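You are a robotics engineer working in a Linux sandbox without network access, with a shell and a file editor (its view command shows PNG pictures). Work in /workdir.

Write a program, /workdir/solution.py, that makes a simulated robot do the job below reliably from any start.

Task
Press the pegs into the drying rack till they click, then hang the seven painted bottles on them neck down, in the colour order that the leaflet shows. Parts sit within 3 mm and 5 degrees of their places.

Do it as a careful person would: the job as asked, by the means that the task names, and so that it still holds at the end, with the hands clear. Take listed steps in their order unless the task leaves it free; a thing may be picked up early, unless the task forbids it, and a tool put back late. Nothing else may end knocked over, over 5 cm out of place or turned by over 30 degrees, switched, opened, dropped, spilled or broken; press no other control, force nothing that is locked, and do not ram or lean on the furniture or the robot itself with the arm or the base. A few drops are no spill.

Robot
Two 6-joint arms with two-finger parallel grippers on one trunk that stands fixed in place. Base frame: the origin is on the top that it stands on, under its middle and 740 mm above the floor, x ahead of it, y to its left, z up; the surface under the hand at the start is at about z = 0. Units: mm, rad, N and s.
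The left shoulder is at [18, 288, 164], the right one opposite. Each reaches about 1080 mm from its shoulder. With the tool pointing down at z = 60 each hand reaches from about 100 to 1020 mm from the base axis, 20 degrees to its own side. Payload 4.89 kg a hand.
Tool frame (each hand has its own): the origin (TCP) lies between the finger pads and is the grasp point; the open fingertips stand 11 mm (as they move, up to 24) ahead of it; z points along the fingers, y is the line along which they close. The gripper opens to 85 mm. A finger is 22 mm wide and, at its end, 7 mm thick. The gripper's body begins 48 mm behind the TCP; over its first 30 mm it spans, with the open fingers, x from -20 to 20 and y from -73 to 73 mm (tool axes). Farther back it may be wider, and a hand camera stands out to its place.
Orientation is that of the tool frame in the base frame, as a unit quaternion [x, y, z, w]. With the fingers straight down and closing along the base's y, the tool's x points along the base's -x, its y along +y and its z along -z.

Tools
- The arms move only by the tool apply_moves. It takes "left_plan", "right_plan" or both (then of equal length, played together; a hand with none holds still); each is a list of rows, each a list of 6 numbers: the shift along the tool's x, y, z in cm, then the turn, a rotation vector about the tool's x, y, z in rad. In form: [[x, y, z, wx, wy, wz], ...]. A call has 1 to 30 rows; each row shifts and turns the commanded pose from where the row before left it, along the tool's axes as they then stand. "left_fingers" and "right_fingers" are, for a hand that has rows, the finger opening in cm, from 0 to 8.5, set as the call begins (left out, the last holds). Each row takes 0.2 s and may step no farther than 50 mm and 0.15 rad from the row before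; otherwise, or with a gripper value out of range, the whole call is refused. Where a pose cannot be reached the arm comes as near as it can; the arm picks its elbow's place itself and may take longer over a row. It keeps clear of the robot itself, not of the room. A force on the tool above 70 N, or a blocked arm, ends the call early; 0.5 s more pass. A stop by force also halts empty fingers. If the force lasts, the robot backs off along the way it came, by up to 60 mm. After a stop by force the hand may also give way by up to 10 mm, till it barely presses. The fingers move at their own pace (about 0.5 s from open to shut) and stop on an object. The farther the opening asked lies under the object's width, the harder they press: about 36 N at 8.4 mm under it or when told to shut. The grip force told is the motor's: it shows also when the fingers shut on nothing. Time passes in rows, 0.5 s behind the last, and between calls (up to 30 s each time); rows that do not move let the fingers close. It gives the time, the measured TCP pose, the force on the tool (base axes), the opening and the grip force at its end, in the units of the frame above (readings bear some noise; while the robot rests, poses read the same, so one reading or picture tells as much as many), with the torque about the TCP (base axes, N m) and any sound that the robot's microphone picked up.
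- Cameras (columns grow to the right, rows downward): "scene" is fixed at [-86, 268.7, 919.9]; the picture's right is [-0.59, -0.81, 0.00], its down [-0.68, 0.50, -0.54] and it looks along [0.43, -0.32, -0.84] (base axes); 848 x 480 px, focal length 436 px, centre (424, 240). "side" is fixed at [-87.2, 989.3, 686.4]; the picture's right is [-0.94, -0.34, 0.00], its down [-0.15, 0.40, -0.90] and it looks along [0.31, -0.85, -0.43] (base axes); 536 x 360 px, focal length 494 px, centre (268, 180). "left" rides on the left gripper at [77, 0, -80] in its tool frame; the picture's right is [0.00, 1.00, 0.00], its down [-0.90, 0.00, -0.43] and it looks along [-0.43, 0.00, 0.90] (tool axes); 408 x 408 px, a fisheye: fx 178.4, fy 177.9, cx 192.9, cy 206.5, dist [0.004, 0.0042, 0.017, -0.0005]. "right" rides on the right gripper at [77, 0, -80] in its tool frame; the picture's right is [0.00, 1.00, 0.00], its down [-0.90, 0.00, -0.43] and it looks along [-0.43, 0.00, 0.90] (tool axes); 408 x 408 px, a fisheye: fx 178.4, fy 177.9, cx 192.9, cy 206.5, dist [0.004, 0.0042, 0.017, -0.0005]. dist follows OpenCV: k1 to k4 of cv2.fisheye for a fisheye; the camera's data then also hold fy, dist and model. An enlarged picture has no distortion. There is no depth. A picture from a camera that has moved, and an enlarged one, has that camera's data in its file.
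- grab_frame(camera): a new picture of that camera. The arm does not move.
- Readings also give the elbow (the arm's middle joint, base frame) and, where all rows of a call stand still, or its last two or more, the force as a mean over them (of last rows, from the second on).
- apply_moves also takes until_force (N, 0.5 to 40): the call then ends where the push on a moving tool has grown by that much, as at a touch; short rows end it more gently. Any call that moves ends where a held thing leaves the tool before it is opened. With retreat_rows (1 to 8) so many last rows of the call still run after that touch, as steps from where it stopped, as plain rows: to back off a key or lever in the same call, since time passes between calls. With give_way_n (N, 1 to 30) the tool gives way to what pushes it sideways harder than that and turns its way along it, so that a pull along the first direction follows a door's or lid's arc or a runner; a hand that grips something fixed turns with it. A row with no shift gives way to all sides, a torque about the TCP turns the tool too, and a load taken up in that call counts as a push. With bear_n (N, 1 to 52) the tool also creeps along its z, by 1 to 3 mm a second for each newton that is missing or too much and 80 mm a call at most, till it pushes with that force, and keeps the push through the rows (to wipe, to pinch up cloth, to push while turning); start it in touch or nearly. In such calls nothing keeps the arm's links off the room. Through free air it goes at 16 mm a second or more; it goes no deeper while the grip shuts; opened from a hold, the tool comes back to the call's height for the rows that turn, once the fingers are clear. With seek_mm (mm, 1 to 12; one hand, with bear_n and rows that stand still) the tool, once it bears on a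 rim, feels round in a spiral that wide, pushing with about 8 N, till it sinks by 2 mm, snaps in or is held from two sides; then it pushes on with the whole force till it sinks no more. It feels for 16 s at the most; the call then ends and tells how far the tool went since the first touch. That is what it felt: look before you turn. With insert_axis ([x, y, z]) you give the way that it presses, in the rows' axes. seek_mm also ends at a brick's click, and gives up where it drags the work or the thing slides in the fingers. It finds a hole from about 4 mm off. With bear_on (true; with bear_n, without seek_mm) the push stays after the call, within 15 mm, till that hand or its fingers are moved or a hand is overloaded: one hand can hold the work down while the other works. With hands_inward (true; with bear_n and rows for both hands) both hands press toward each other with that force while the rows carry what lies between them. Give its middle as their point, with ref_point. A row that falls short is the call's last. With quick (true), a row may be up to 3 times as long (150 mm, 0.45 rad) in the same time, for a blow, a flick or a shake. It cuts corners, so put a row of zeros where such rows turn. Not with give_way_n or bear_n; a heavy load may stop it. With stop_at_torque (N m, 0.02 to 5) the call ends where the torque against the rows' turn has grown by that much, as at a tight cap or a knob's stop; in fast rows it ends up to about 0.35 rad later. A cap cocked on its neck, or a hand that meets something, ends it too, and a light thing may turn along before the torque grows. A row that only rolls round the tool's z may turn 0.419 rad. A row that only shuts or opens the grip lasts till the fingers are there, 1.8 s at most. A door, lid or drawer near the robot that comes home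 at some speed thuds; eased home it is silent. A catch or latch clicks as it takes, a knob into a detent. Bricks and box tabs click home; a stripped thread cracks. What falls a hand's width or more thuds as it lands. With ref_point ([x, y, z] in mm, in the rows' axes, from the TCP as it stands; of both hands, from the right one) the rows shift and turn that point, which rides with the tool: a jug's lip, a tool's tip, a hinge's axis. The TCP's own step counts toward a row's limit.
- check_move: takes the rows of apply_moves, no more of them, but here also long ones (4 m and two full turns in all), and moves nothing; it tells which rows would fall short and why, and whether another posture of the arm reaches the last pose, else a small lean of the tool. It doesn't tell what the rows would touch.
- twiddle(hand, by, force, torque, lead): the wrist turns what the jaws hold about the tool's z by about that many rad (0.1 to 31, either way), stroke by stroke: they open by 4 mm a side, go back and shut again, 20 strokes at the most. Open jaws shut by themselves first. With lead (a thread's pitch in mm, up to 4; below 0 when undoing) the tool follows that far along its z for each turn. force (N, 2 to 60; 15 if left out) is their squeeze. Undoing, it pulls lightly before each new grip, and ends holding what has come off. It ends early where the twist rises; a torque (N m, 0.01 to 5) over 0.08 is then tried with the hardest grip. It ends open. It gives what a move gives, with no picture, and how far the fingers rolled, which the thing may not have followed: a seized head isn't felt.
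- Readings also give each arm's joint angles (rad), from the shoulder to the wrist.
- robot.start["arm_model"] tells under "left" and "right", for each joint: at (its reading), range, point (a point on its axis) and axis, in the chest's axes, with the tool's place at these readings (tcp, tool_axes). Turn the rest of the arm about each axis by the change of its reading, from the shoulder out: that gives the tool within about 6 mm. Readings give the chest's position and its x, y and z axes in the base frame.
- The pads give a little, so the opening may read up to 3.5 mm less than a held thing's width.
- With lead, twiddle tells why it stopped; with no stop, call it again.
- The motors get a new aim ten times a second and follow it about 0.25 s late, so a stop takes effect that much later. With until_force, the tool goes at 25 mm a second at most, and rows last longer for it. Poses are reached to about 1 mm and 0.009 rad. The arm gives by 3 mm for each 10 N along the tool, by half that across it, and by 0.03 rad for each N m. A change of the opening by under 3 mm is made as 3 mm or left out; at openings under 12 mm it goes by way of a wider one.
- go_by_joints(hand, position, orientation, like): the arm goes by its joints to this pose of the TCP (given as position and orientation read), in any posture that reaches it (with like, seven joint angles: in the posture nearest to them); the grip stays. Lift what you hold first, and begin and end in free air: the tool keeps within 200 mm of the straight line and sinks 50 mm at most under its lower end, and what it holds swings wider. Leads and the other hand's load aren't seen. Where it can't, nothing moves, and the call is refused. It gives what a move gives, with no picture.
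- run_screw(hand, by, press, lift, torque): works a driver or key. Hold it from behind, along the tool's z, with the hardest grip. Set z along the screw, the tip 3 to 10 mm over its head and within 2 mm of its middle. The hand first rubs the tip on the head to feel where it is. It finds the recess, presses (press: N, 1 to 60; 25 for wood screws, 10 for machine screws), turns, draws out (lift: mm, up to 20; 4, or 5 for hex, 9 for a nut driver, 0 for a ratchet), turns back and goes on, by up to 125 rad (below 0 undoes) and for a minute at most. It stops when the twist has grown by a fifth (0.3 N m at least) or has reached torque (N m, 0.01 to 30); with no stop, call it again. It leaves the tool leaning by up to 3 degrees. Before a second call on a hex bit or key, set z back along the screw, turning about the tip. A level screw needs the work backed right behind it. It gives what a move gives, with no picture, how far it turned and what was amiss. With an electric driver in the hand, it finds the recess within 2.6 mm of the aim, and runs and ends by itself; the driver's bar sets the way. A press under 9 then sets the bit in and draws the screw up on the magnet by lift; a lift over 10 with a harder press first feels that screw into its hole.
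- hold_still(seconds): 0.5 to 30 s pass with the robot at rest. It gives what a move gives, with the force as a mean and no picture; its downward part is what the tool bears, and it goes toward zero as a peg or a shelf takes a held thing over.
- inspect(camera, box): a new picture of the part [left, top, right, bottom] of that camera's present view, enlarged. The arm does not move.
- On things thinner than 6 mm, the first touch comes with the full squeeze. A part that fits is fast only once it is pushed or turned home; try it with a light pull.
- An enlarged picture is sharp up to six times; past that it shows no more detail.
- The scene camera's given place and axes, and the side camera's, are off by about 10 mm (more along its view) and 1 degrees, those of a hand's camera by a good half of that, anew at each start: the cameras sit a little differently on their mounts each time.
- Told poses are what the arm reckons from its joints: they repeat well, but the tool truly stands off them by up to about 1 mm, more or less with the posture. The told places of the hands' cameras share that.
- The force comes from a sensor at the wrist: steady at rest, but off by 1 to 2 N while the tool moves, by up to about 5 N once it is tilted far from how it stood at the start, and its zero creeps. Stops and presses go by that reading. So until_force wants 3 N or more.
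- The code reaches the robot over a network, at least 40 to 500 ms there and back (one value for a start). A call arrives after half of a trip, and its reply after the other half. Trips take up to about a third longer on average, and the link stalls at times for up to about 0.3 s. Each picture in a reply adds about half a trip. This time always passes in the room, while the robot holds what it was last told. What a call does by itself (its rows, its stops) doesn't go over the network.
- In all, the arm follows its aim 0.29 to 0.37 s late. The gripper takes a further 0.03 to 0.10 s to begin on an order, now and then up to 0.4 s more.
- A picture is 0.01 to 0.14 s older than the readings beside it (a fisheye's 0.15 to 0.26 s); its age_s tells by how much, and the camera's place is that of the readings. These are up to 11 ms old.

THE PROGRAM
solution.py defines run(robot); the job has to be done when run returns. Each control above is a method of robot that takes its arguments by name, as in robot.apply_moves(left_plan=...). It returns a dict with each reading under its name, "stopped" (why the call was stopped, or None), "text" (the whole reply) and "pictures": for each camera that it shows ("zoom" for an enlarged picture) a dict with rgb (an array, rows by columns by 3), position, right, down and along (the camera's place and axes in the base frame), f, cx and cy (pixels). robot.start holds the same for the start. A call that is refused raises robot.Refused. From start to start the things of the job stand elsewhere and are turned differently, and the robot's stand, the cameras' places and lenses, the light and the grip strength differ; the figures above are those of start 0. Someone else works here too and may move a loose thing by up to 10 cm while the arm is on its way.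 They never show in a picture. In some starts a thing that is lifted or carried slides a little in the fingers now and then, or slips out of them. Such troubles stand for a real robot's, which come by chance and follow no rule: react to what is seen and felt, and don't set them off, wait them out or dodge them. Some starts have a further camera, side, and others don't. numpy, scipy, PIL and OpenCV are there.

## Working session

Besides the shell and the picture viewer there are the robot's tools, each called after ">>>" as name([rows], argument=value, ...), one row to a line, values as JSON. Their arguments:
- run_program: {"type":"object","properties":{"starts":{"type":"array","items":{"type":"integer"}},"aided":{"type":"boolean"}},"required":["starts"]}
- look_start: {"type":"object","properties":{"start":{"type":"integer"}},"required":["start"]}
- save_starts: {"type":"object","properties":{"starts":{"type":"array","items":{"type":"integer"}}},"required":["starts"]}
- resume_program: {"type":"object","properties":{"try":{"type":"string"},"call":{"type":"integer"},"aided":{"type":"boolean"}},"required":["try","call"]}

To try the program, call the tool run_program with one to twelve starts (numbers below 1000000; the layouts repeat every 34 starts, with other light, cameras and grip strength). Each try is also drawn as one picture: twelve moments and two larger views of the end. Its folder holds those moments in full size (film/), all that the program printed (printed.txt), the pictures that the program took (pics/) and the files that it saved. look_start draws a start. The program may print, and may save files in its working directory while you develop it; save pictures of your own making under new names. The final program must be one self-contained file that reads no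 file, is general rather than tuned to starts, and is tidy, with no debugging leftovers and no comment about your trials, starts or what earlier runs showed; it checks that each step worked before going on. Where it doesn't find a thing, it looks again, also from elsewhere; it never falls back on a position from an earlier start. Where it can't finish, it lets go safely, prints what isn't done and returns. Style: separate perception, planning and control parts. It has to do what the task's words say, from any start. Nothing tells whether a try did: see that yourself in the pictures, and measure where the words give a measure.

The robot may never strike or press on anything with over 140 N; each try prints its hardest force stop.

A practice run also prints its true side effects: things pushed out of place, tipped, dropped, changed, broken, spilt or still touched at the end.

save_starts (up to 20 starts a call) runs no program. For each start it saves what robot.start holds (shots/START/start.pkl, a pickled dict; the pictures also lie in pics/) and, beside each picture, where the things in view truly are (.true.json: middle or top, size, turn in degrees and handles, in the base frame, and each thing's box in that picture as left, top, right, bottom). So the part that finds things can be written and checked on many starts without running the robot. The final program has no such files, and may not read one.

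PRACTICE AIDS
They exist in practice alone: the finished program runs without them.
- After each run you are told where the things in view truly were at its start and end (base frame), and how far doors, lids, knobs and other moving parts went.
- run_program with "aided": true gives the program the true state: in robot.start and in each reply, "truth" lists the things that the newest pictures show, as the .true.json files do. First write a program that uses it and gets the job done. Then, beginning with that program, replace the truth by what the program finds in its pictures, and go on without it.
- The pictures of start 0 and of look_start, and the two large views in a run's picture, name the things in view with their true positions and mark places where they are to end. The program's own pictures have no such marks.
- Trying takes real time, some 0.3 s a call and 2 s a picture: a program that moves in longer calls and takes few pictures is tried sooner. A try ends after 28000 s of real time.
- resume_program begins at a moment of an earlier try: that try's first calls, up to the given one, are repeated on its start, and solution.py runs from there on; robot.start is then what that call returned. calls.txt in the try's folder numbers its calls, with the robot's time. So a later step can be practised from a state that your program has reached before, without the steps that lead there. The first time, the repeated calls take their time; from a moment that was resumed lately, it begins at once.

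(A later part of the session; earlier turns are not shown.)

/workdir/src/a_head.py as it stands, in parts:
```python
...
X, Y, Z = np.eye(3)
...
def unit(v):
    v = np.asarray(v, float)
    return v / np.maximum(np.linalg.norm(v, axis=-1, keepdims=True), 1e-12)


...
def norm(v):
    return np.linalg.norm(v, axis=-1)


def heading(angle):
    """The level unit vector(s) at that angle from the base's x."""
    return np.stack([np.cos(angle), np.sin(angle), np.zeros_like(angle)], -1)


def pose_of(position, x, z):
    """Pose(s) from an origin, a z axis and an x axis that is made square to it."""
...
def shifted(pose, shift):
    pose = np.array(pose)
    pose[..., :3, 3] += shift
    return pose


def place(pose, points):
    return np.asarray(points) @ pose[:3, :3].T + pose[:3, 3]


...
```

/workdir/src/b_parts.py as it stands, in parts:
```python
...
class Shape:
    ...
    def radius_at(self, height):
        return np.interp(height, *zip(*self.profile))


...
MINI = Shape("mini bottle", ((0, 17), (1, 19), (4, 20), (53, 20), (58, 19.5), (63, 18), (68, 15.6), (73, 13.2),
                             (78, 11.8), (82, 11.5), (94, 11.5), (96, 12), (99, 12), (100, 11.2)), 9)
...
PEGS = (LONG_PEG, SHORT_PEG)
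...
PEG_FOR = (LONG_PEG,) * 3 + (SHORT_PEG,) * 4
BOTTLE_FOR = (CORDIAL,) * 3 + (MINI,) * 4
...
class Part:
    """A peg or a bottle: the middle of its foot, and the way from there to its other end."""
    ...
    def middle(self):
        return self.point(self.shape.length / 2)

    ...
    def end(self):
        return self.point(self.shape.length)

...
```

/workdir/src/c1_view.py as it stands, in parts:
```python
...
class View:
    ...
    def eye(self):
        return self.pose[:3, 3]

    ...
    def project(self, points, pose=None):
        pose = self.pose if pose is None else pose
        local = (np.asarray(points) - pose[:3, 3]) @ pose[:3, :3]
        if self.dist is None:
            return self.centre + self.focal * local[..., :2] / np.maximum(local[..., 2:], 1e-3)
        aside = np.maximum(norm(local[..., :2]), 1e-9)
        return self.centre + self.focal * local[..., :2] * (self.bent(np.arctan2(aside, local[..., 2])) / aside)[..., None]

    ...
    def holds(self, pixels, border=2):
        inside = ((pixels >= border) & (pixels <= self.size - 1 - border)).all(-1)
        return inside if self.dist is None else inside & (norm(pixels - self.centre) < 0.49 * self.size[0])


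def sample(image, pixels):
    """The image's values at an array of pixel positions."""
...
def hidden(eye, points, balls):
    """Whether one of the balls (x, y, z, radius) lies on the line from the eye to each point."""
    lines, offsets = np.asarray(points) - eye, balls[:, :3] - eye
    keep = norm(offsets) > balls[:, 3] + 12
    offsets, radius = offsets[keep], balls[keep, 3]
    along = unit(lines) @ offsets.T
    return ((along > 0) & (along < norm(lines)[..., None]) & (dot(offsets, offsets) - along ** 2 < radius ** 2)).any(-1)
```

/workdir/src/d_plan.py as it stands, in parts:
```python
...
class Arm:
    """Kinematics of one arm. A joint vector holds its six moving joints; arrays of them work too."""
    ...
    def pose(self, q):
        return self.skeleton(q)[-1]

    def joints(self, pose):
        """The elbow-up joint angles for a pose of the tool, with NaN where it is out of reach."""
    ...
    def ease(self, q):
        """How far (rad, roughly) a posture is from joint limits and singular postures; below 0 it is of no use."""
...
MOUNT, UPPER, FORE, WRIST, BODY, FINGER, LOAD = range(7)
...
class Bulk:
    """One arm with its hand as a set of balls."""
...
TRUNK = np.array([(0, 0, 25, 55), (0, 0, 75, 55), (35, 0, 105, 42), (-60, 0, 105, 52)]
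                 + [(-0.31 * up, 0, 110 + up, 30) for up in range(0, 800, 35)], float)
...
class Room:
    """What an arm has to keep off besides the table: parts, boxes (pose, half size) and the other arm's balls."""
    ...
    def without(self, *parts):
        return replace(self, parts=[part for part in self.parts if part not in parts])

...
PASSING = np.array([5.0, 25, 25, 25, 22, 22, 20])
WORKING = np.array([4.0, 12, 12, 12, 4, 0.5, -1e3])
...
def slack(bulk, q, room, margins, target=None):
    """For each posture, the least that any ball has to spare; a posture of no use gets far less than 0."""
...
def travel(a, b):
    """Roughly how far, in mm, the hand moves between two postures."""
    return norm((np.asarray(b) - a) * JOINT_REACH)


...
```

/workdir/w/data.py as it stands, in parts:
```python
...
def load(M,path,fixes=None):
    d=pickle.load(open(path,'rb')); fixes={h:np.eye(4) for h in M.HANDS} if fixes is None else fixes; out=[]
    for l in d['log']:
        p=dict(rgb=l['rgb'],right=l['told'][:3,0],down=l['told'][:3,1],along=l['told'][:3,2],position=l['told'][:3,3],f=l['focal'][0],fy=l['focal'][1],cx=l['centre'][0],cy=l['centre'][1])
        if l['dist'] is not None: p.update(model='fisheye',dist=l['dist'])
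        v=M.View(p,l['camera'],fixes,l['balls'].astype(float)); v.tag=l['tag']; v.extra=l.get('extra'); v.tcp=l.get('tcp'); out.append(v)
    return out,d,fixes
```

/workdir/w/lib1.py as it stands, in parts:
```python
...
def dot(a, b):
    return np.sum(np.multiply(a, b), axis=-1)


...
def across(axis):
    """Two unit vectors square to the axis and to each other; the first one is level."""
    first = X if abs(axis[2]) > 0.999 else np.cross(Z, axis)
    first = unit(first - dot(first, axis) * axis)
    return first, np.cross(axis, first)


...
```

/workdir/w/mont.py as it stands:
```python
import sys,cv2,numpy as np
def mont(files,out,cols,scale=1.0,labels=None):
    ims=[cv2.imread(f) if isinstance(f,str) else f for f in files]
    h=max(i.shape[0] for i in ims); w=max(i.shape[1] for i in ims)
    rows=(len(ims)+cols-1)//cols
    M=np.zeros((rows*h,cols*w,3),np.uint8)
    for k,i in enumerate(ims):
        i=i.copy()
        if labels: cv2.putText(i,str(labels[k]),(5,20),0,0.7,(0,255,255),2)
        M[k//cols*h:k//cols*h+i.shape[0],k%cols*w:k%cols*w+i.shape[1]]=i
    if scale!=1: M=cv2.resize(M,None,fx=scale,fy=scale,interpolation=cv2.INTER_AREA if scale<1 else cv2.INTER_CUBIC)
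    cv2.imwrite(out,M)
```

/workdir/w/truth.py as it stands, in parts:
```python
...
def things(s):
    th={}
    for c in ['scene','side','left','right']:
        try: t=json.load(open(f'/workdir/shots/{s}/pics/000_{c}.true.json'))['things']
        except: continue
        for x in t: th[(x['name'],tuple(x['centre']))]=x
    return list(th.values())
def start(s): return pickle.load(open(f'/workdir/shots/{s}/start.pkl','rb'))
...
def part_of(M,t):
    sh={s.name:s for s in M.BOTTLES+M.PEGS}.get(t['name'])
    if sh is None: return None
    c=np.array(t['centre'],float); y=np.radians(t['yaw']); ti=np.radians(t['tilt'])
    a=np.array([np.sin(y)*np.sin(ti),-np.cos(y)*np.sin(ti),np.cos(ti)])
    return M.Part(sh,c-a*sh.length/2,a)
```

View /workdir/start0/pics/000_scene.png

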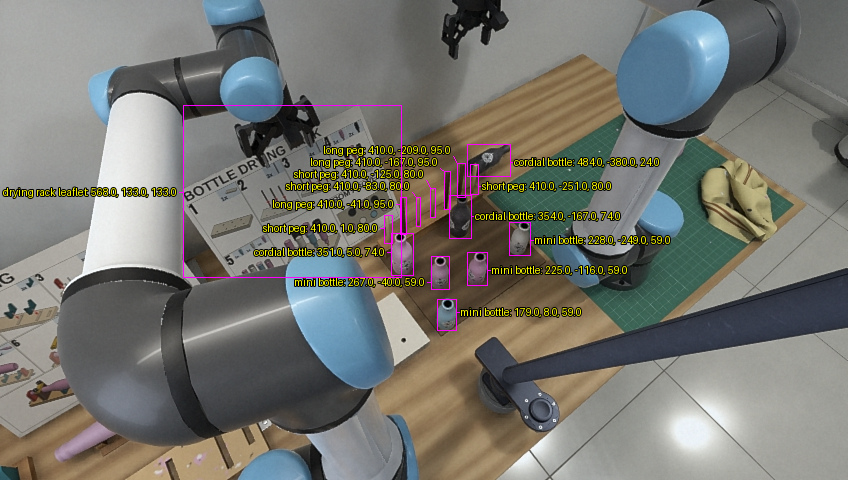

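View /workdir/w/a.png

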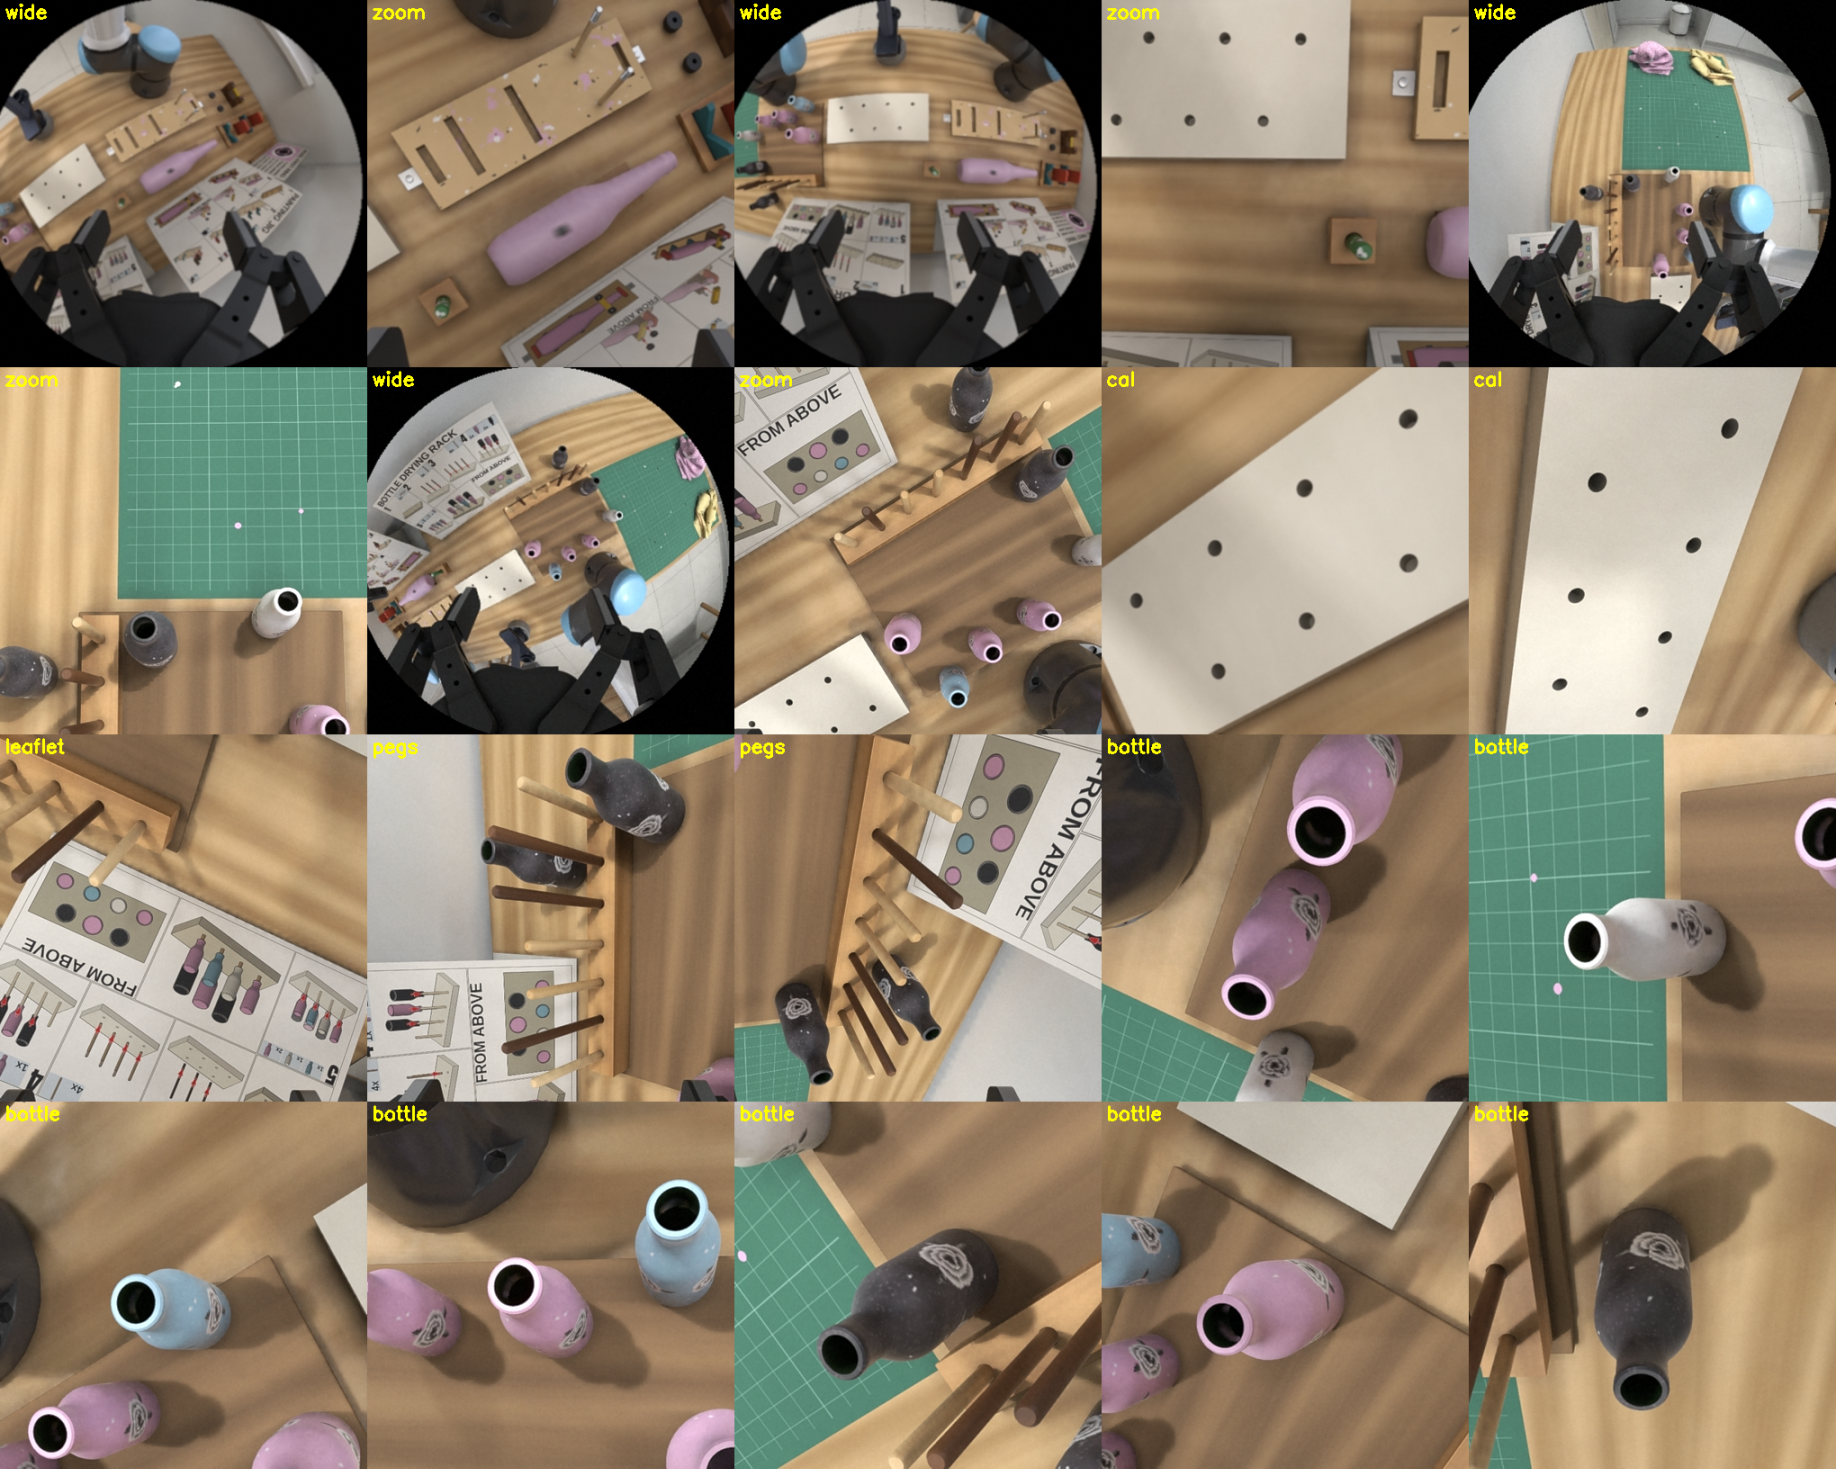

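```bash
cd /workdir; python3 - <<'E'
import sys; sys.path[:0]=['.','w']
import numpy as np, solution as M, truth
s=truth.start(0)
for h in M.HANDS:
    a=M.Arm(s['arm_model'][h],np.array(s['chest position'])); print(h,a.limits.round(2).tolist(),a.base,a.offsets,a.upper,a.fore,a.wrist,a.hand,a.sense)
for t in truth.things(2): print(t)
E
cat runs/005_start12/printed.txt | head -60
```

```text
left [[-2.97, 2.97], [-1.66, 1.95], [0.03, 2.86], [-1.15, 4.76], [-2.97, 2.97], [-3.05, 3.05]] [ 60.  420.1 164.2] [137.98072   6.95862 133.93379] 425.0286625190445 391.9995219221438 100.03881000000007 242.06234999999998 -1.0
right [[-2.97, 2.97], [-1.66, 1.95], [0.03, 2.86], [-1.15, 4.76], [-2.97, 2.97], [-3.05, 3.05]] [  60.  -419.9  164.2] [137.96358   6.98199 134.02935] 425.01266747883847 391.9578495706809 99.99387 242.10141000000002 1.0
{'name': 'mini bottle', 'centre': [142.0, -41.0, 19.0], 'size': [40.0, 40.0, 100.0], 'yaw': -91.0, 'tilt': 91, 'foot_top_z': [-6.0, 44.0]}
{'name': 'mini bottle', 'centre': [135.0, -103.0, 20.0], 'size': [40.0, 40.0, 100.0], 'yaw': 92.0, 'tilt': 90, 'foot_top_z': [-4.0, 44.0]}
{'name': 'mini bottle', 'centre': [212.0, 90.0, 59.0], 'size': [40.0, 40.0, 100.0], 'yaw': 87.0, 'tilt': 0, 'foot_top_z': [9.0, 109.0]}
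{'name': 'mini bottle', 'centre': [262.0, -73.0, 59.0], 'size': [40.0, 40.0, 100.0], 'yaw': 177.0, 'tilt': 0, 'foot_top_z': [9.0, 109.0], 'box': [290, 8, 319, 27]}
{'name': 'cordial bottle', 'centre': [400.0, -56.0, 74.0], 'size': [48.0, 48.0, 130.0], 'yaw': 92.0, 'tilt': 0, 'foot_top_z': [9.0, 139.0], 'box': [281, 24, 382, 112]}
{'name': 'cordial bottle', 'centre': [362.0, 104.0, 74.0], 'size': [48.0, 48.0, 130.0], 'yaw': -29.0, 'tilt': 0, 'foot_top_z': [9.0, 139.0], 'box': [343, 48, 389, 101]}
{'name': 'cordial bottle', 'centre': [391.0, -258.0, 65.0], 'size': [48.0, 48.0, 130.0], 'yaw': -23.0, 'tilt': 0, 'foot_top_z': [0.0, 130.0], 'box': [196, 11, 239, 70]}
{'name': 'short peg', 'centre': [460.0, 101.0, 80.0], 'size': [10.0, 10.0, 135.0], 'yaw': -90.0, 'tilt': 0, 'foot_top_z': [12.0, 147.0], 'box': [363, 106, 397, 132]}
{'name': 'short peg', 'centre': [460.0, 17.0, 80.0], 'size': [10.0, 10.0, 135.0], 'yaw': -90.0, 'tilt': 0, 'foot_top_z': [12.0, 147.0], 'box': [335, 86, 394, 131]}
{'name': 'short peg', 'centre': [460.0, -25.0, 80.0], 'size': [10.0, 10.0, 135.0], 'yaw': -90.0, 'tilt': 0, 'foot_top_z': [12.0, 147.0], 'box': [320, 81, 380, 125]}
{'name': 'short peg', 'centre': [460.0, -151.0, 80.0], 'size': [10.0, 10.0, 135.0], 'yaw': -90.0, 'tilt': 0, 'foot_top_z': [12.0, 147.0], 'box': [266, 67, 318, 105]}
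{'name': 'long peg', 'centre': [460.0, 59.0, 95.0], 'size': [10.0, 10.0, 165.0], 'yaw': -90.0, 'tilt': 0, 'foot_top_z': [12.0, 177.0], 'box': [349, 94, 397, 132]}
{'name': 'long peg', 'centre': [460.0, -67.0, 95.0], 'size': [10.0, 10.0, 165.0], 'yaw': -90.0, 'tilt': 0, 'foot_top_z': [12.0, 177.0], 'box': [300, 65, 384, 127]}
{'name': 'long peg', 'centre': [460.0, -109.0, 95.0], 'size': [10.0, 10.0, 165.0], 'yaw': -90.0, 'tilt': 0, 'foot_top_z': [12.0, 177.0], 'box': [283, 61, 364, 119]}
{'name': 'drying rack leaflet', 'centre': [629.0, 236.0, 133.0], 'size': [420.0, 193.0, 265.0], 'yaw': -89.0, 'tilt': 0, 'foot_top_z': [0.0, 265.0], 'box': [304, 136, 402, 297]}
{'name': 'bottle board', 'centre': [350.0, -25.0, 22.0], 'size': [320.0, 280.0, 44.0], 'yaw': -90.0, 'tilt': 0, 'foot_top_z': [0.0, 44.0], 'box': [228, -3, 400, 145]}
t=5.9 p=[369.8, 230.5, 200.0] F=[0.7, -0.2, 0.4] M=[0.07, 0.09, -0.09] gap=85.2 g=0.0 
Traceback (most recent call last):
  File "solution.py", line 186, in run
    b.gbj('right',pose_of([450,-150,400],[0,0,1],[0.0,1,0.0])@pose_from_vector([0,0,0,0,0.44,0])); print(b.short('right'),b.q('right'))
    ~~~~~^^^^^^^^^^^^^^^^^^^^^^^^^^^^^^^^^^^^^^^^^^^^^^^^^^^^^^^^^^^^^^^^^^^^^^^^^^^^^^^^^^^^^^^^
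  File "solution.py", line 158, in gbj
    s.r=s.robot.go_by_joints(hand=h,position=list(T[:3,3]),orientation=list(Rotation.from_matrix(T[:3,:3]).as_quat()),like=like)
        ~~~~~~~~~~~~~~~~~~~~^^^^^^^^^^^^^^^^^^^^^^^^^^^^^^^^^^^^^^^^^^^^^^^^^^^^^^^^^^^^^^^^^^^^^^^^^^^^^^^^^^^^^^^^^^^^^^^^^^^^
Refused: it found no way there; nothing moved
```

```bash
cd /workdir; cat > src/d2_grips.py <<'E'


# ======================================================================================
# Planning: grips, and how the hands get at a part and pass it on
# ======================================================================================

@dataclass(frozen=True)
class Grip:
    """A way to hold a part: the part in the tool's frame, the height at which the pads meet it, and a cost."""

    load: Part
    height: float
    cost: float

    @property
    def width(self):
        return 2 * self.load.shape.radius_at(self.height)


def grips(shape, height, depth, tilts, cost=0.0):
    """Grips with that height of the part so far ahead of the TCP. A tilt is the angle from the tool's z to the
    part's axis; each further one costs more."""
    made = []
    for rank, tilt in enumerate(np.radians(tilts)):
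        for side in (1, -1)[:2 if abs(np.sin(tilt)) > 0.01 else 1]:
            axis = np.array([side * np.sin(tilt), 0, np.cos(tilt)])
            made.append(Grip(Part(shape, depth * Z - height * axis, axis), height, cost + 250 * rank))
    return made


def end_grips(shape):
    """Grips at the top of a peg or the neck of a bottle."""
    if shape in PEGS:
        return grips(shape, shape.length - 22, 2, (180, 165, 150))
    return grips(shape, shape.length - 9, 12 if shape is MINI else 8, (180, 165, 150, 135))


def side_grips(shape):
    """Grips for a part that lies; they leave the end free by which it is mounted."""
    if shape in PEGS:
        return grips(shape, 45, 19.5, (90,))
    return grips(shape, 0.46 * shape.length, 7, (110, 90, 130, 70))


def mounting_grips(shape):
    """Grips with which a part is put into the rack or on its peg."""
    return end_grips(shape) if shape in PEGS else grips(shape, 16, 5, (0, 15, 30))


def holding_poses(load, foot, axis, count):
    """Tool poses, spread around the axis, that have the load there. The first one closes level. Takes arrays too."""
    level = np.cross(Z, axis)
    level = unit(np.where(norm(level)[..., None] < 0.05, Y - axis[..., 1:2] * axis, level))
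    turns = (np.arange(count) * 2 * np.pi / count).reshape((count,) + (1,) * np.ndim(axis))
    frames = pose_of(foot, np.cos(turns) * level + np.sin(turns) * np.cross(axis, level), axis)
    return frames @ np.linalg.inv(pose_of(load.foot, Y, load.axis))


def nearest_holding_pose(pose, load, part):
    """The tool pose that has the load where the part is, turned as little as can be from the given pose."""
    turn = Rotation.align_vectors(part.axis, pose[:3, :3] @ load.axis)[0].as_matrix() @ pose[:3, :3]
    return pose_of(part.foot - turn @ load.foot, turn[:, 0], turn[:, 2])


def backed_off(pose, distance):
    return shifted(pose, -distance * pose[..., :3, 2])


def slack_along(bulk, stops, room, target=None):
    """The slack of straight moves, given as an array of stops by moves of tool poses, and the postures at the stops."""
    q = bulk.arm.joints(np.array(stops))
    spare = np.where((bulk.arm.ease(q) >= 0).all(0) & (np.abs(np.diff(q, axis=0)) < 0.6).all((0, 2)), 1e3, -1e3)
    for postures in q:
        open_ = spare >= 0
        spare[open_] = np.minimum(spare[open_], slack(bulk, postures[open_], room, WORKING, target))
    return spare, q


def strain(arm, q):
    """A cost for nearness to joint limits and singular postures."""
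    return 1500 * np.maximum(0.35 - arm.ease(q), 0)


@dataclass
class Reach:
    """How a hand gets at a place: its pose there, and its postures when backed off empty and when raised laden."""

    hand: str
    grip: Grip
    opening: float
    pose: np.ndarray
    clear: np.ndarray
    raised: np.ndarray
    cost: float


BACK_OFF, CARRY_HEIGHT = 75.0, 205.0


def reaches(hand, arm, part, choices, plays, room):
    """The free reaches for a part with these grips, the fingers opened by the first of the plays that has room."""
    found, lift = [], CARRY_HEIGHT - min(part.foot[2], part.end[2])
    for grip in choices:
        poses = holding_poses(grip.load, part.foot, part.axis, 2 if part.lying else 24)
        poses = poses[poses[:, 2, 2] < -0.5]
        if len(poses):
            spare, up = slack_along(Bulk(arm, grip.width, grip.load),
                                    [shifted(poses, share * lift * Z) for share in (0, 0.15, 0.4, 0.7, 1)], room)
            poses, up = poses[spare >= 0], up[:, spare >= 0]
        for rank, play in enumerate(plays):
            if len(poses):
                spare, back = slack_along(Bulk(arm, grip.width + play),
                                          [backed_off(poses, share * BACK_OFF) for share in (0, 0.2, 0.5, 1)], room, part)
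                cost = grip.cost + 120 * rank + 45 * np.maximum(8 - spare, 0) + strain(arm, up).max(0)
                found += [Reach(hand, grip, grip.width + play, poses[i], back[-1, i], up[-1, i], cost[i])
                          for i in np.flatnonzero(spare >= 0)]
                poses, up = poses[spare < 3], up[:, spare < 3]
    return found


@dataclass
class Meeting:
    """Postures for passing a part on: the giver's, and the taker's at the part and backed off from it."""

    giving: np.ndarray
    taking: np.ndarray
    clear: np.ndarray


def sphere_points(count):
    index = np.arange(count) + 0.5
    height = 1 - 2 * index / count
    return heading(2.39996 * index) * np.sqrt(1 - height ** 2)[:, None] + height[:, None] * Z


def meetings(giver, load, taker, grip, near, room):
    """Yields meetings of two hands, the handiest first. Giver and taker are their bulks; near holds a posture for
    each that it comes from or goes on to."""
    middles = np.array(list(itertools.product((300, 380, 460), (-240, -120, 0, 120, 240), (330, 400, 480))), float)
    middles, axes = (a.reshape(-1, 3) for a in np.broadcast_arrays(middles[:, None], sphere_points(90)))
    feet = middles - axes * load.shape.length / 2
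    costs, poses = [], []
    for bulk, held, posture in zip((giver, taker), (load, grip.load), near):
        poses.append(holding_poses(held, feet, axes, 12))
        q = bulk.arm.joints(poses[-1])
        high = backed_off(poses[-1], bulk.arm.hand + 40)[..., 2, 3] > 200
        cost = 0.5 * travel(posture, q) + 2 * strain(bulk.arm, q) + 0.7 * middles[:, 2]
        costs.append(np.where(high & (bulk.arm.ease(q) > 0.05), cost, np.inf))
    total = costs[0].min(0) + costs[1].min(0)
    for index in np.argsort(total)[:min(150, np.isfinite(total).sum())]:
        part = Part(load.shape, feet[index], axes[index])
        giving = giver.arm.joints(poses[0][:, index])
        usable = np.isfinite(costs[0][:, index]) & (slack(giver, giving, room, PASSING) >= 0)
        stops = [backed_off(poses[1][:, index], share * BACK_OFF) for share in (0, 0.5, 1)]
        taking = taker.arm.joints(np.array(stops))
        passing = (slack(taker, taking[0], room, PASSING) >= 0) & (slack(taker, taking[-1], room, PASSING) >= 0)
        for i in sorted(np.flatnonzero(usable), key=lambda i: costs[0][i, index])[:4 if passing.any() else 0]:
            balls = giver.balls(giving[i])
            spare, _ = slack_along(taker, stops, replace(room, other=balls[balls[:, 4] != LOAD]), part)
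            cost = np.where(passing & (spare >= 0), costs[1][:, index] + 40 * np.maximum(8 - spare, 0), np.inf)
            if np.isfinite(cost).any():
                yield Meeting(giving[i], taking[0, np.argmin(cost)], taking[-1, np.argmin(cost)])
                break
E
sed -i 's/^    q = np.atleast_2d(q)\n    usable/XX/' src/d_plan.py
mv src/d_plan.py src/d1_plan.py
cat > w/world.py <<'E'
import numpy as np, truth
def world(M,th):
    parts=[p for p in (truth.part_of(M,t) for t in th) if p is not None]
    for p in parts:
        if p.axis[2]>0.99: p.foot=p.middle-M.Z*p.shape.length/2; p.axis=M.Z.copy()
        elif p.lying:
            m=p.middle; p.axis=M.unit(p.axis*[1,1,0]); p.foot=m-p.axis*p.shape.length/2
    P=np.array([p.middle for p in parts if p.shape in M.PEGS])
    rack=M.pose_of([280 if P[:,0].mean()>430 else 230,round((P[:,1].max()-126+340-15)/50)*50+15,28.],M.X,M.Z)
    L=[t for t in th if 'leaflet' in t['name'] and 'drying' in t['name']][0]
    c=np.array(L['centre']); yaw=np.radians(L['yaw']+90); f=M.heading(yaw); left=np.cross(M.Z,f)
    up=np.cos(0.54)*M.Z+np.sin(0.54)*f; n=np.cross(left,up)
    foot=c*[1,1,0]-96*f
    boxes=[(M.shifted(rack,-14*M.Z),M.RACK_SIZE/2),(M.pose_of(foot+up*155+n*60+left*600,n,up),np.array([60,810,155.])),(M.pose_of(c+f*600,f,M.Z),np.array([500,3000,3000.]))]
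    d=M.unit(P[np.argmax(P[:,1])]-P[np.argmin(P[:,1])])*[1,1,0]
    boxes.append((M.pose_of(P.mean(0)*[1,1,0]+22*M.Z,d,M.Z),np.array([150,16,22.])))
    return parts,rack,boxes
E
cat > w/t2.py <<'E'
import sys,time; sys.path[:0]=['/workdir','/workdir/w']
import numpy as np, types, truth, world
M=types.ModuleType('M'); sys.modules['M']=M
exec(''.join(open('/workdir/src/'+f).read() for f in ('a_head.py','b_parts.py','c1_view.py','d1_plan.py','d2_grips.py')),M.__dict__)
for n in map(int,sys.argv[1:]):
    s=truth.start(n); arms={h:M.Arm(s['arm_model'][h],np.array(s['chest position'])) for h in M.HANDS}
    th=truth.things(n)
    try: parts,rack,boxes=world.world(M,th)
    except Exception as e: print(n,'no world',e); continue
    room=M.Room(parts,boxes); t=time.time()
    def best(part,ch,plays,room):
        out=[]
        for h in M.HANDS:
            r=M.reaches(h,arms[h],part,ch,plays,room.without(part)); out.append(round(min([x.cost for x in r])) if r else None)
        return out
    print('start',n,len(parts),rack[:2,3])
    pegs=[p for p in parts if p.shape in M.PEGS]
    print('  pegs',[best(p,M.end_grips(p.shape),(16,10),room.without(*[q for q in pegs if q.shape is M.LONG_PEG and p.shape is M.SHORT_PEG])) for p in pegs])
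    room=room.without(*pegs); H=M.place(rack,M.HOLES); out=[]
    for i in range(7):
        g=M.Part(M.PEG_FOR[i],H[i]-20*M.Z,M.Z); out.append(best(g,M.mounting_grips(g.shape),(8,),room)); room.parts.append(g)
    print('  holes',out)
    print('  bottles',[(p.shape.name[0]+'L'*p.lying,p.middle[:2].round().astype(int).tolist(),best(p,(M.side_grips if p.lying else M.end_grips)(p.shape),(30,18,10),room)) for p in parts if p.shape in M.BOTTLES])
    out=[]; room=room.without(*[p for p in parts if p.shape is M.CORDIAL])
    for i in range(7):
        g=M.Part(M.BOTTLE_FOR[i],H[i]+(M.PEG_FOR[i].length-16)*M.Z,-M.Z); out.append(best(g,M.mounting_grips(g.shape),(8,),room)); room.parts.append(g)
    print('  hang',out,round(time.time()-t,1))
E
python3 w/t2.py 0 2 3 5 21 2>&1 | tail -40
```

```text
start 0 14 [230. 215.]
  pegs [[0, 0], [0, 0], [0, 0], [0, 0], [0, 0], [0, 0], [0, 0]]
  holes [[169, 77], [77, 77], [77, 77], [552, 77], [330, 77], [206, 77], [77, 77]]
Traceback (most recent call last):
  File "/workdir/w/t2.py", line 23, in <module>
    print('  bottles',[(p.shape.name[0]+'L'*p.lying,p.middle[:2].round().astype(int).tolist(),best(p,(M.side_grips if p.lying else M.end_grips)(p.shape),(30,18,10),room)) for p in parts if p.shape in M.BOTTLES])
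                                        ~~~^~~~~~~~
TypeError: can't multiply sequence by non-int of type 'numpy.bool'
```

```bash
cd /workdir; sed -i "s/'L'\*p.lying/'L'*int(p.lying)/" w/t2.py; python3 w/t2.py $(seq 0 33) 2>&1 | grep -v "pegs \[\[0, 0\], \[0, 0\], \[0, 0\], \[0, 0\], \[0, 0\], \[0, 0\], \[0, 0\]\]" | sed 's/None/-/g; s/, /,/g'
```

```text
start 0 14 [230. 215.]
  holes [[169,77],[77,77],[77,77],[552,77],[330,77],[206,77],[77,77]]
  bottles [('m',[267,-40],[0,0]),('m',[228,-249],[0,248]),('m',[179,8],[0,0]),('m',[225,-116],[0,0]),('cL',[484,-380],[0,0]),('c',[351,5],[0,0]),('c',[354,-167],[0,0])]
  hang [[45,0],[0,0],[0,0],[375,0],[205,0],[87,0],[0,0]] 10.5
start 1 14 [280. 315.]
  holes [[144,451],[103,310],[77,77],[518,436],[357,251],[304,77],[195,77]]
  bottles [('m',[235,-170],[0,79]),('m',[310,-140],[0,0]),('mL',[149,96],[43,9]),('m',[234,-75],[0,0]),('c',[527,-117],[0,0]),('c',[299,81],[0,0]),('c',[475,-255],[250,0])]
  hang [[22,250],[0,49],[0,0],[346,423],[231,11],[180,0],[76,0]] 9.0
start 2 14 [280. 315.]
  holes [[145,452],[104,311],[77,77],[518,437],[357,252],[304,77],[195,77]]
  bottles [('mL',[142,-41],[681,681]),('mL',[135,-103],[461,527]),('m',[212,90],[0,0]),('m',[262,-73],[0,0]),('c',[400,-56],[0,0]),('c',[362,104],[0,0]),('c',[391,-258],[0,0])]
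  hang [[22,250],[0,50],[0,0],[347,425],[231,12],[181,0],[76,0]] 9.2
start 3 14 [280. 415.]
  holes [[131,936],[149,585],[126,380],[340,1010],[513,585],[365,380],[333,77]]
  bottles [('m',[212,156],[80,0]),('m',[234,-75],[0,0]),('m',[214,91],[0,0]),('m',[382,224],[0,0]),('c',[328,74],[0,0]),('c',[283,189],[0,0]),('c',[350,-136],[0,0])]
  hang [[239,658],[26,487],[4,250],[752,-],[367,500],[238,250],[208,0]] 10.0
start 4 14 [280. -85.]
  pegs [[250,0],[500,0],[752,0],[-,0],[500,0],[-,0],[-,0]]
  holes [[77,77],[77,77],[77,77],[77,77],[77,77],[77,77],[77,153]]
  bottles [('m',[250,-466],[500,393]),('m',[254,-403],[250,396]),('m',[298,-276],[0,153]),('mL',[138,-310],[9,-]),('c',[325,-530],[759,49]),('c',[371,-298],[164,0]),('c',[373,-677],[-,0])]
  hang [[0,0],[0,0],[0,0],[0,0],[0,0],[0,0],[0,35]] 9.8
5 no world list index out of range
start 6 14 [280. 215.]
  pegs [[0,0],[0,0],[0,0],[54,0],[0,0],[0,0],[0,0]]
  holes [[77,77],[77,77],[77,77],[340,77],[263,77],[131,77],[77,77]]
  bottles [('m',[263,-178],[0,46]),('mL',[136,-105],[9,101]),('mL',[371,110],[-,-]),('m',[283,-113],[0,0]),('c',[388,-349],[250,0]),('c',[383,12],[0,0]),('c',[382,-219],[0,0])]
  hang [[0,0],[0,0],[0,0],[215,0],[142,0],[15,0],[0,0]] 10.5
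start 7 14 [280. 215.]
  pegs [[0,0],[0,0],[0,0],[55,0],[0,0],[0,0],[0,0]]
  holes [[77,77],[77,77],[77,77],[340,77],[264,77],[131,77],[77,77]]
  bottles [('m',[224,-188],[0,137]),('m',[231,-269],[0,270]),('m',[250,-2],[0,0]),('m',[244,-119],[0,0]),('c',[537,-270],[250,0]),('c',[325,-62],[0,0]),('cL',[393,-375],[626,142])]
  hang [[0,0],[0,0],[0,0],[215,0],[142,0],[15,0],[0,0]] 10.9
start 8 14 [280. 215.]
  pegs [[0,0],[0,0],[0,0],[55,0],[0,0],[0,0],[0,0]]
  holes [[77,77],[77,77],[77,77],[340,77],[263,77],[131,77],[77,77]]
  bottles [('m',[211,-281],[0,309]),('m',[300,-259],[0,124]),('mL',[145,-17],[-,-]),('mL',[136,-72],[-,-]),('c',[381,-354],[250,0]),('c',[327,-30],[0,0]),('c',[406,-173],[0,0])]
  hang [[0,0],[0,0],[0,0],[215,0],[142,0],[15,0],[0,0]] 10.2
start 9 14 [280. 315.]
  holes [[143,454],[102,315],[77,77],[517,439],[356,255],[303,77],[194,77]]
  bottles [('m',[250,-66],[0,0]),('m',[277,-165],[0,0]),('m',[211,90],[0,0]),('m',[259,-1],[0,0]),('c',[373,-258],[0,0]),('c',[352,36],[0,0]),('c',[533,-224],[250,0])]
  hang [[21,250],[0,52],[0,0],[345,427],[230,14],[180,0],[75,0]] 11.5
start 10 14 [280. 215.]
  pegs [[0,0],[0,0],[0,0],[55,0],[0,0],[0,0],[0,0]]
  holes [[77,77],[77,77],[77,77],[340,77],[264,77],[131,77],[77,77]]
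  bottles [('m',[271,-122],[0,0]),('mL',[263,-347],[9,487]),('m',[223,23],[0,0]),('m',[222,-48],[0,0]),('c',[535,-238],[250,0]),('c',[330,3],[0,0]),('c',[372,-356],[250,0])]
  hang [[0,0],[0,0],[0,0],[215,0],[142,0],[15,0],[0,0]] 9.9
start 11 14 [280. 215.]
  pegs [[0,0],[0,0],[0,0],[57,0],[0,0],[0,0],[0,0]]
  holes [[77,77],[77,77],[77,77],[340,77],[263,77],[131,77],[77,77]]
  bottles [('m',[290,-191],[0,20]),('m',[288,-260],[0,153]),('m',[212,-1],[0,0]),('m',[331,-33],[0,0]),('c',[420,-376],[500,0]),('c',[216,-160],[0,6]),('c',[527,-320],[500,0])]
  hang [[0,0],[0,0],[0,0],[214,0],[141,0],[14,0],[0,0]] 10.1
start 12 14 [280. 315.]
  holes [[144,453],[103,313],[77,77],[517,437],[357,253],[304,77],[194,77]]
  bottles [('m',[240,-93],[0,0]),('m',[221,-182],[0,129]),('m',[219,88],[0,0]),('m',[236,-8],[0,0]),('c',[339,-163],[0,0]),('c',[386,105],[0,0]),('cL',[451,-288],[0,0])]
  hang [[21,250],[0,51],[0,0],[346,425],[230,13],[180,0],[76,0]] 10.5
start 13 14 [280. 265.]
  pegs [[0,0],[0,0],[120,120],[0,0],[0,0],[0,0],[0,0]]
  holes [[119,380],[77,77],[77,77],[363,380],[325,77],[232,77],[85,77]]
  bottles [('mL',[140,-206],[-,-]),('mL',[274,-299],[9,339]),('m',[415,2],[0,0]),('mL',[138,-153],[-,-]),('c',[539,-180],[1,0]),('c',[318,20],[0,0]),('c',[411,-77],[0,0])]
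  hang [[0,250],[0,0],[0,0],[237,246],[200,0],[112,0],[0,0]] 9.7
start 14 14 [ 280. -185.]
  pegs [[500,0],[-,0],[-,0],[-,0],[1024,0],[-,0],[-,0]]
  holes [[77,77],[77,77],[77,77],[77,77],[77,77],[77,213],[77,314]]
  bottles [('m',[316,-636],[-,58]),('m',[226,-628],[-,359]),('m',[239,-407],[250,431]),('m',[389,-453],[500,0]),('c',[360,-750],[-,24]),('c',[314,-397],[322,125]),('c',[391,-638],[-,0])]
  hang [[0,0],[0,0],[0,0],[0,0],[0,0],[0,93],[0,190]] 8.0
start 15 14 [280. 115.]
  pegs [[0,0],[0,0],[0,0],[406,0],[0,0],[250,0],[250,0]]
  holes [[77,77],[77,77],[77,77],[213,77],[77,77],[77,77],[77,77]]
  bottles [('m',[216,-266],[0,287]),('m',[303,-296],[0,168]),('mL',[145,-101],[9,66]),('mL',[140,-179],[9,290]),('c',[539,-281],[256,0]),('c',[294,-112],[0,0]),('c',[384,-237],[0,0])]
  hang [[0,0],[0,0],[0,0],[94,0],[0,0],[0,0],[0,0]] 8.9
start 16 14 [280. 215.]
  pegs [[0,0],[0,0],[0,0],[57,0],[0,0],[0,0],[0,0]]
  holes [[77,77],[77,77],[77,77],[340,77],[263,77],[131,77],[77,77]]
  bottles [('m',[225,-126],[0,0]),('m',[291,-259],[0,145]),('m',[239,-49],[0,0]),('m',[384,-61],[0,0]),('c',[365,-207],[0,0]),('c',[409,21],[0,0]),('c',[350,-125],[0,0])]
  hang [[0,0],[0,0],[0,0],[215,0],[142,0],[14,0],[0,0]] 10.4
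start 17 14 [280. 215.]
  pegs [[0,0],[0,0],[0,0],[54,0],[0,0],[0,0],[0,0]]
  holes [[77,77],[77,77],[77,77],[340,77],[264,77],[132,77],[77,77]]
  bottles [('m',[320,-118],[0,0]),('m',[269,-227],[0,136]),('mL',[139,-14],[-,-]),('m',[401,-55],[0,0]),('c',[391,-231],[0,0]),('c',[315,-40],[0,0]),('c',[353,-349],[250,38])]
  hang [[0,0],[0,0],[0,0],[215,0],[142,0],[15,0],[0,0]] 9.9
start 18 14 [280. 315.]
  holes [[144,448],[103,307],[77,77],[517,433],[357,248],[304,77],[194,77]]
  bottles [('m',[413,127],[0,0]),('m',[256,-106],[0,0]),('m',[344,126],[0,0]),('m',[282,38],[0,0]),('c',[350,-15],[0,0]),('c',[407,58],[0,0]),('c',[385,-261],[0,0])]
  hang [[21,250],[0,46],[0,0],[346,420],[231,9],[180,0],[75,0]] 10.0
start 19 14 [280. 315.]
  holes [[144,451],[103,310],[77,77],[518,436],[357,251],[304,77],[194,77]]
  bottles [('m',[250,-66],[0,0]),('mL',[142,-270],[9,-]),('m',[217,101],[0,0]),('m',[280,19],[0,0]),('c',[396,-132],[0,0]),('c',[407,58],[0,0]),('c',[460,-238],[27,0])]
  hang [[22,250],[0,49],[0,0],[346,423],[231,11],[180,0],[76,0]] 9.4
start 20 14 [280. 215.]
  pegs [[0,0],[0,0],[0,0],[35,0],[0,0],[0,0],[0,0]]
  holes [[77,77],[77,77],[77,77],[339,77],[263,77],[130,77],[77,77]]
  bottles [('m',[209,-166],[0,109]),('m',[279,-276],[0,195]),('m',[279,-200],[0,62]),('m',[211,-286],[0,313]),('c',[386,-202],[0,0]),('c',[254,-40],[0,0]),('c',[540,-237],[250,0])]
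  hang [[0,0],[0,0],[0,0],[214,0],[141,0],[14,0],[0,0]] 10.0
21 no world list index out of range
start 22 14 [280. 165.]
  pegs [[0,0],[0,0],[0,0],[250,0],[0,0],[0,0],[250,0]]
  holes [[77,77],[77,77],[77,77],[291,77],[174,77],[77,77],[77,77]]
  bottles [('mL',[426,58],[9,9]),('mL',[292,-400],[491,530]),('m',[217,-59],[0,0]),('m',[292,-193],[0,19]),('c',[373,-287],[60,0]),('c',[330,-103],[0,0]),('c',[415,-391],[500,0])]
  hang [[0,0],[0,0],[0,0],[168,0],[56,0],[0,0],[0,0]] 9.3
23 no world list index out of range
24 no world list index out of range
start 25 14 [230. -35.]
  pegs [[0,0],[250,0],[421,0],[-,0],[250,0],[500,0],[1170,0]]
  holes [[77,77],[77,77],[77,77],[77,77],[77,77],[77,77],[77,108]]
  bottles [('m',[224,-424],[250,471]),('m',[233,-502],[508,578]),('mL',[91,-206],[9,807]),('m',[200,-334],[0,463]),('c',[354,-455],[500,25]),('c',[222,-231],[0,138]),('c',[487,-388],[500,0])]
  hang [[0,0],[0,0],[0,0],[0,0],[0,0],[0,0],[0,0]] 8.3
start 26 14 [280. 115.]
  pegs [[0,0],[0,0],[0,0],[407,0],[0,0],[250,0],[250,0]]
  holes [[77,77],[77,77],[77,77],[213,77],[77,77],[77,77],[77,77]]
  bottles [('m',[287,-249],[0,138]),('m',[397,-80],[0,0]),('m',[253,-74],[0,0]),('m',[318,-315],[0,153]),('c',[337,-440],[500,102]),('c',[257,-157],[0,0]),('c',[370,-238],[0,0])]
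  hang [[0,0],[0,0],[0,0],[94,0],[0,0],[0,0],[0,0]] 10.3
start 27 14 [280. 265.]
  holes [[119,380],[77,77],[77,77],[363,380],[325,77],[232,77],[85,77]]
  bottles [('m',[227,-125],[0,0]),('m',[301,-113],[0,0]),('m',[248,-203],[0,130]),('m',[281,-42],[0,0]),('c',[371,-302],[205,0]),('c',[374,34],[0,0]),('c',[524,-91],[0,0])]
  hang [[0,250],[0,0],[0,0],[237,243],[200,0],[111,0],[0,0]] 9.7
start 28 14 [230. 165.]
  pegs [[0,0],[0,0],[0,0],[250,0],[0,0],[0,0],[70,0]]
  holes [[102,77],[77,77],[77,77],[351,77],[247,77],[81,77],[77,77]]
  bottles [('m',[255,-183],[0,74]),('m',[223,-100],[0,0]),('m',[261,-258],[0,206]),('m',[293,-22],[0,0]),('c',[437,-407],[500,0]),('c',[182,-194],[0,122]),('c',[284,-388],[250,214])]
  hang [[0,0],[0,0],[0,0],[225,0],[126,0],[0,0],[0,0]] 9.4
start 29 14 [280. 215.]
  pegs [[0,0],[0,0],[0,0],[56,0],[0,0],[0,0],[0,0]]
  holes [[77,77],[77,77],[77,77],[341,77],[264,77],[131,77],[77,77]]
  bottles [('m',[288,-82],[0,0]),('m',[275,-270],[0,196]),('m',[264,-14],[0,0]),('m',[211,-93],[0,0]),('c',[376,-246],[0,0]),('c',[341,6],[0,0]),('c',[398,-90],[0,0])]
  hang [[0,0],[0,0],[0,0],[215,0],[142,0],[15,0],[0,0]] 9.6
start 30 14 [230. -35.]
  pegs [[0,0],[250,0],[422,0],[-,500],[250,0],[500,250],[1171,275]]
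  holes [[77,77],[77,77],[77,77],[77,77],[77,77],[77,77],[77,109]]
  bottles [('m',[200,-416],[250,678]),('m',[237,-525],[750,1173]),('m',[170,-267],[0,330]),('m',[200,-334],[0,464]),('c',[358,-498],[750,500]),('c',[273,-244],[0,77]),('c',[485,-467],[750,250])]
  hang [[0,0],[0,0],[0,0],[0,0],[0,0],[0,0],[0,0]] 8.4
31 no world list index out of range
start 32 14 [280. 315.]
  holes [[144,452],[103,312],[77,77],[518,437],[357,252],[304,77],[195,77]]
  bottles [('mL',[137,-81],[250,376]),('m',[282,-65],[0,0]),('m',[495,142],[0,0]),('m',[288,-171],[0,0]),('c',[534,-27],[0,0]),('c',[364,69],[0,0]),('c',[380,-145],[0,0])]
  hang [[22,250],[0,50],[0,0],[346,424],[231,12],[181,0],[76,0]] 9.4
33 no world list index out of range
```

```bash
cd /workdir; python3 - <<'E'
import sys; sys.path[:0]=['.','w']
import numpy as np, solution as M, data, cv2, truth
from mont import mont
ims=[]
for r in ('007_start0','007_start14','007_start30','007_start31','007_start3'):
    V,d,fx=data.load(M,f'runs/{r}/log.pkl')
    for v in V:
        p=v.project(np.array([0,0,80.]))
        if v.holds(p,40) and not M.hidden(v.eye,np.array([0,0,80.]),v.balls[:-len(M.TRUNK)]) and M.norm(v.eye)<650:
            d=M.unit((np.array([0,0,80.])-v.eye)); e1,e2=M.across(d); 
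            g=np.mgrid[-150:150:0.8,-150:150:0.8]; P=np.array([0,0,80.])+g[1][...,None]*-e1+g[0][...,None]*-e2
            im=M.sample(v.rgb,v.project(P)).copy(); im=(255*(im/255.)**0.6).astype(np.uint8)
            for b in M.TRUNK[:8]:
                l=b[:3]-v.eye; s=M.dot(np.array([0,0,80.])-v.eye,d)/M.dot(l,d); q=v.eye+l*s-[0,0,80]
                cv2.circle(im,(int((150-q@e1)/0.8),int((150-q@e2)/0.8)),int(b[3]*s/0.8),(0,255,0),1)
            ims.append((im[...,::-1].copy(),str(v.eye.round().astype(int))))
print(len(ims))
ims=ims[::max(1,len(ims)//15)][:15]
mont([i for i,_ in ims],'w/a.png',5,1,[l for _,l in ims])
E
```

```text
39
```

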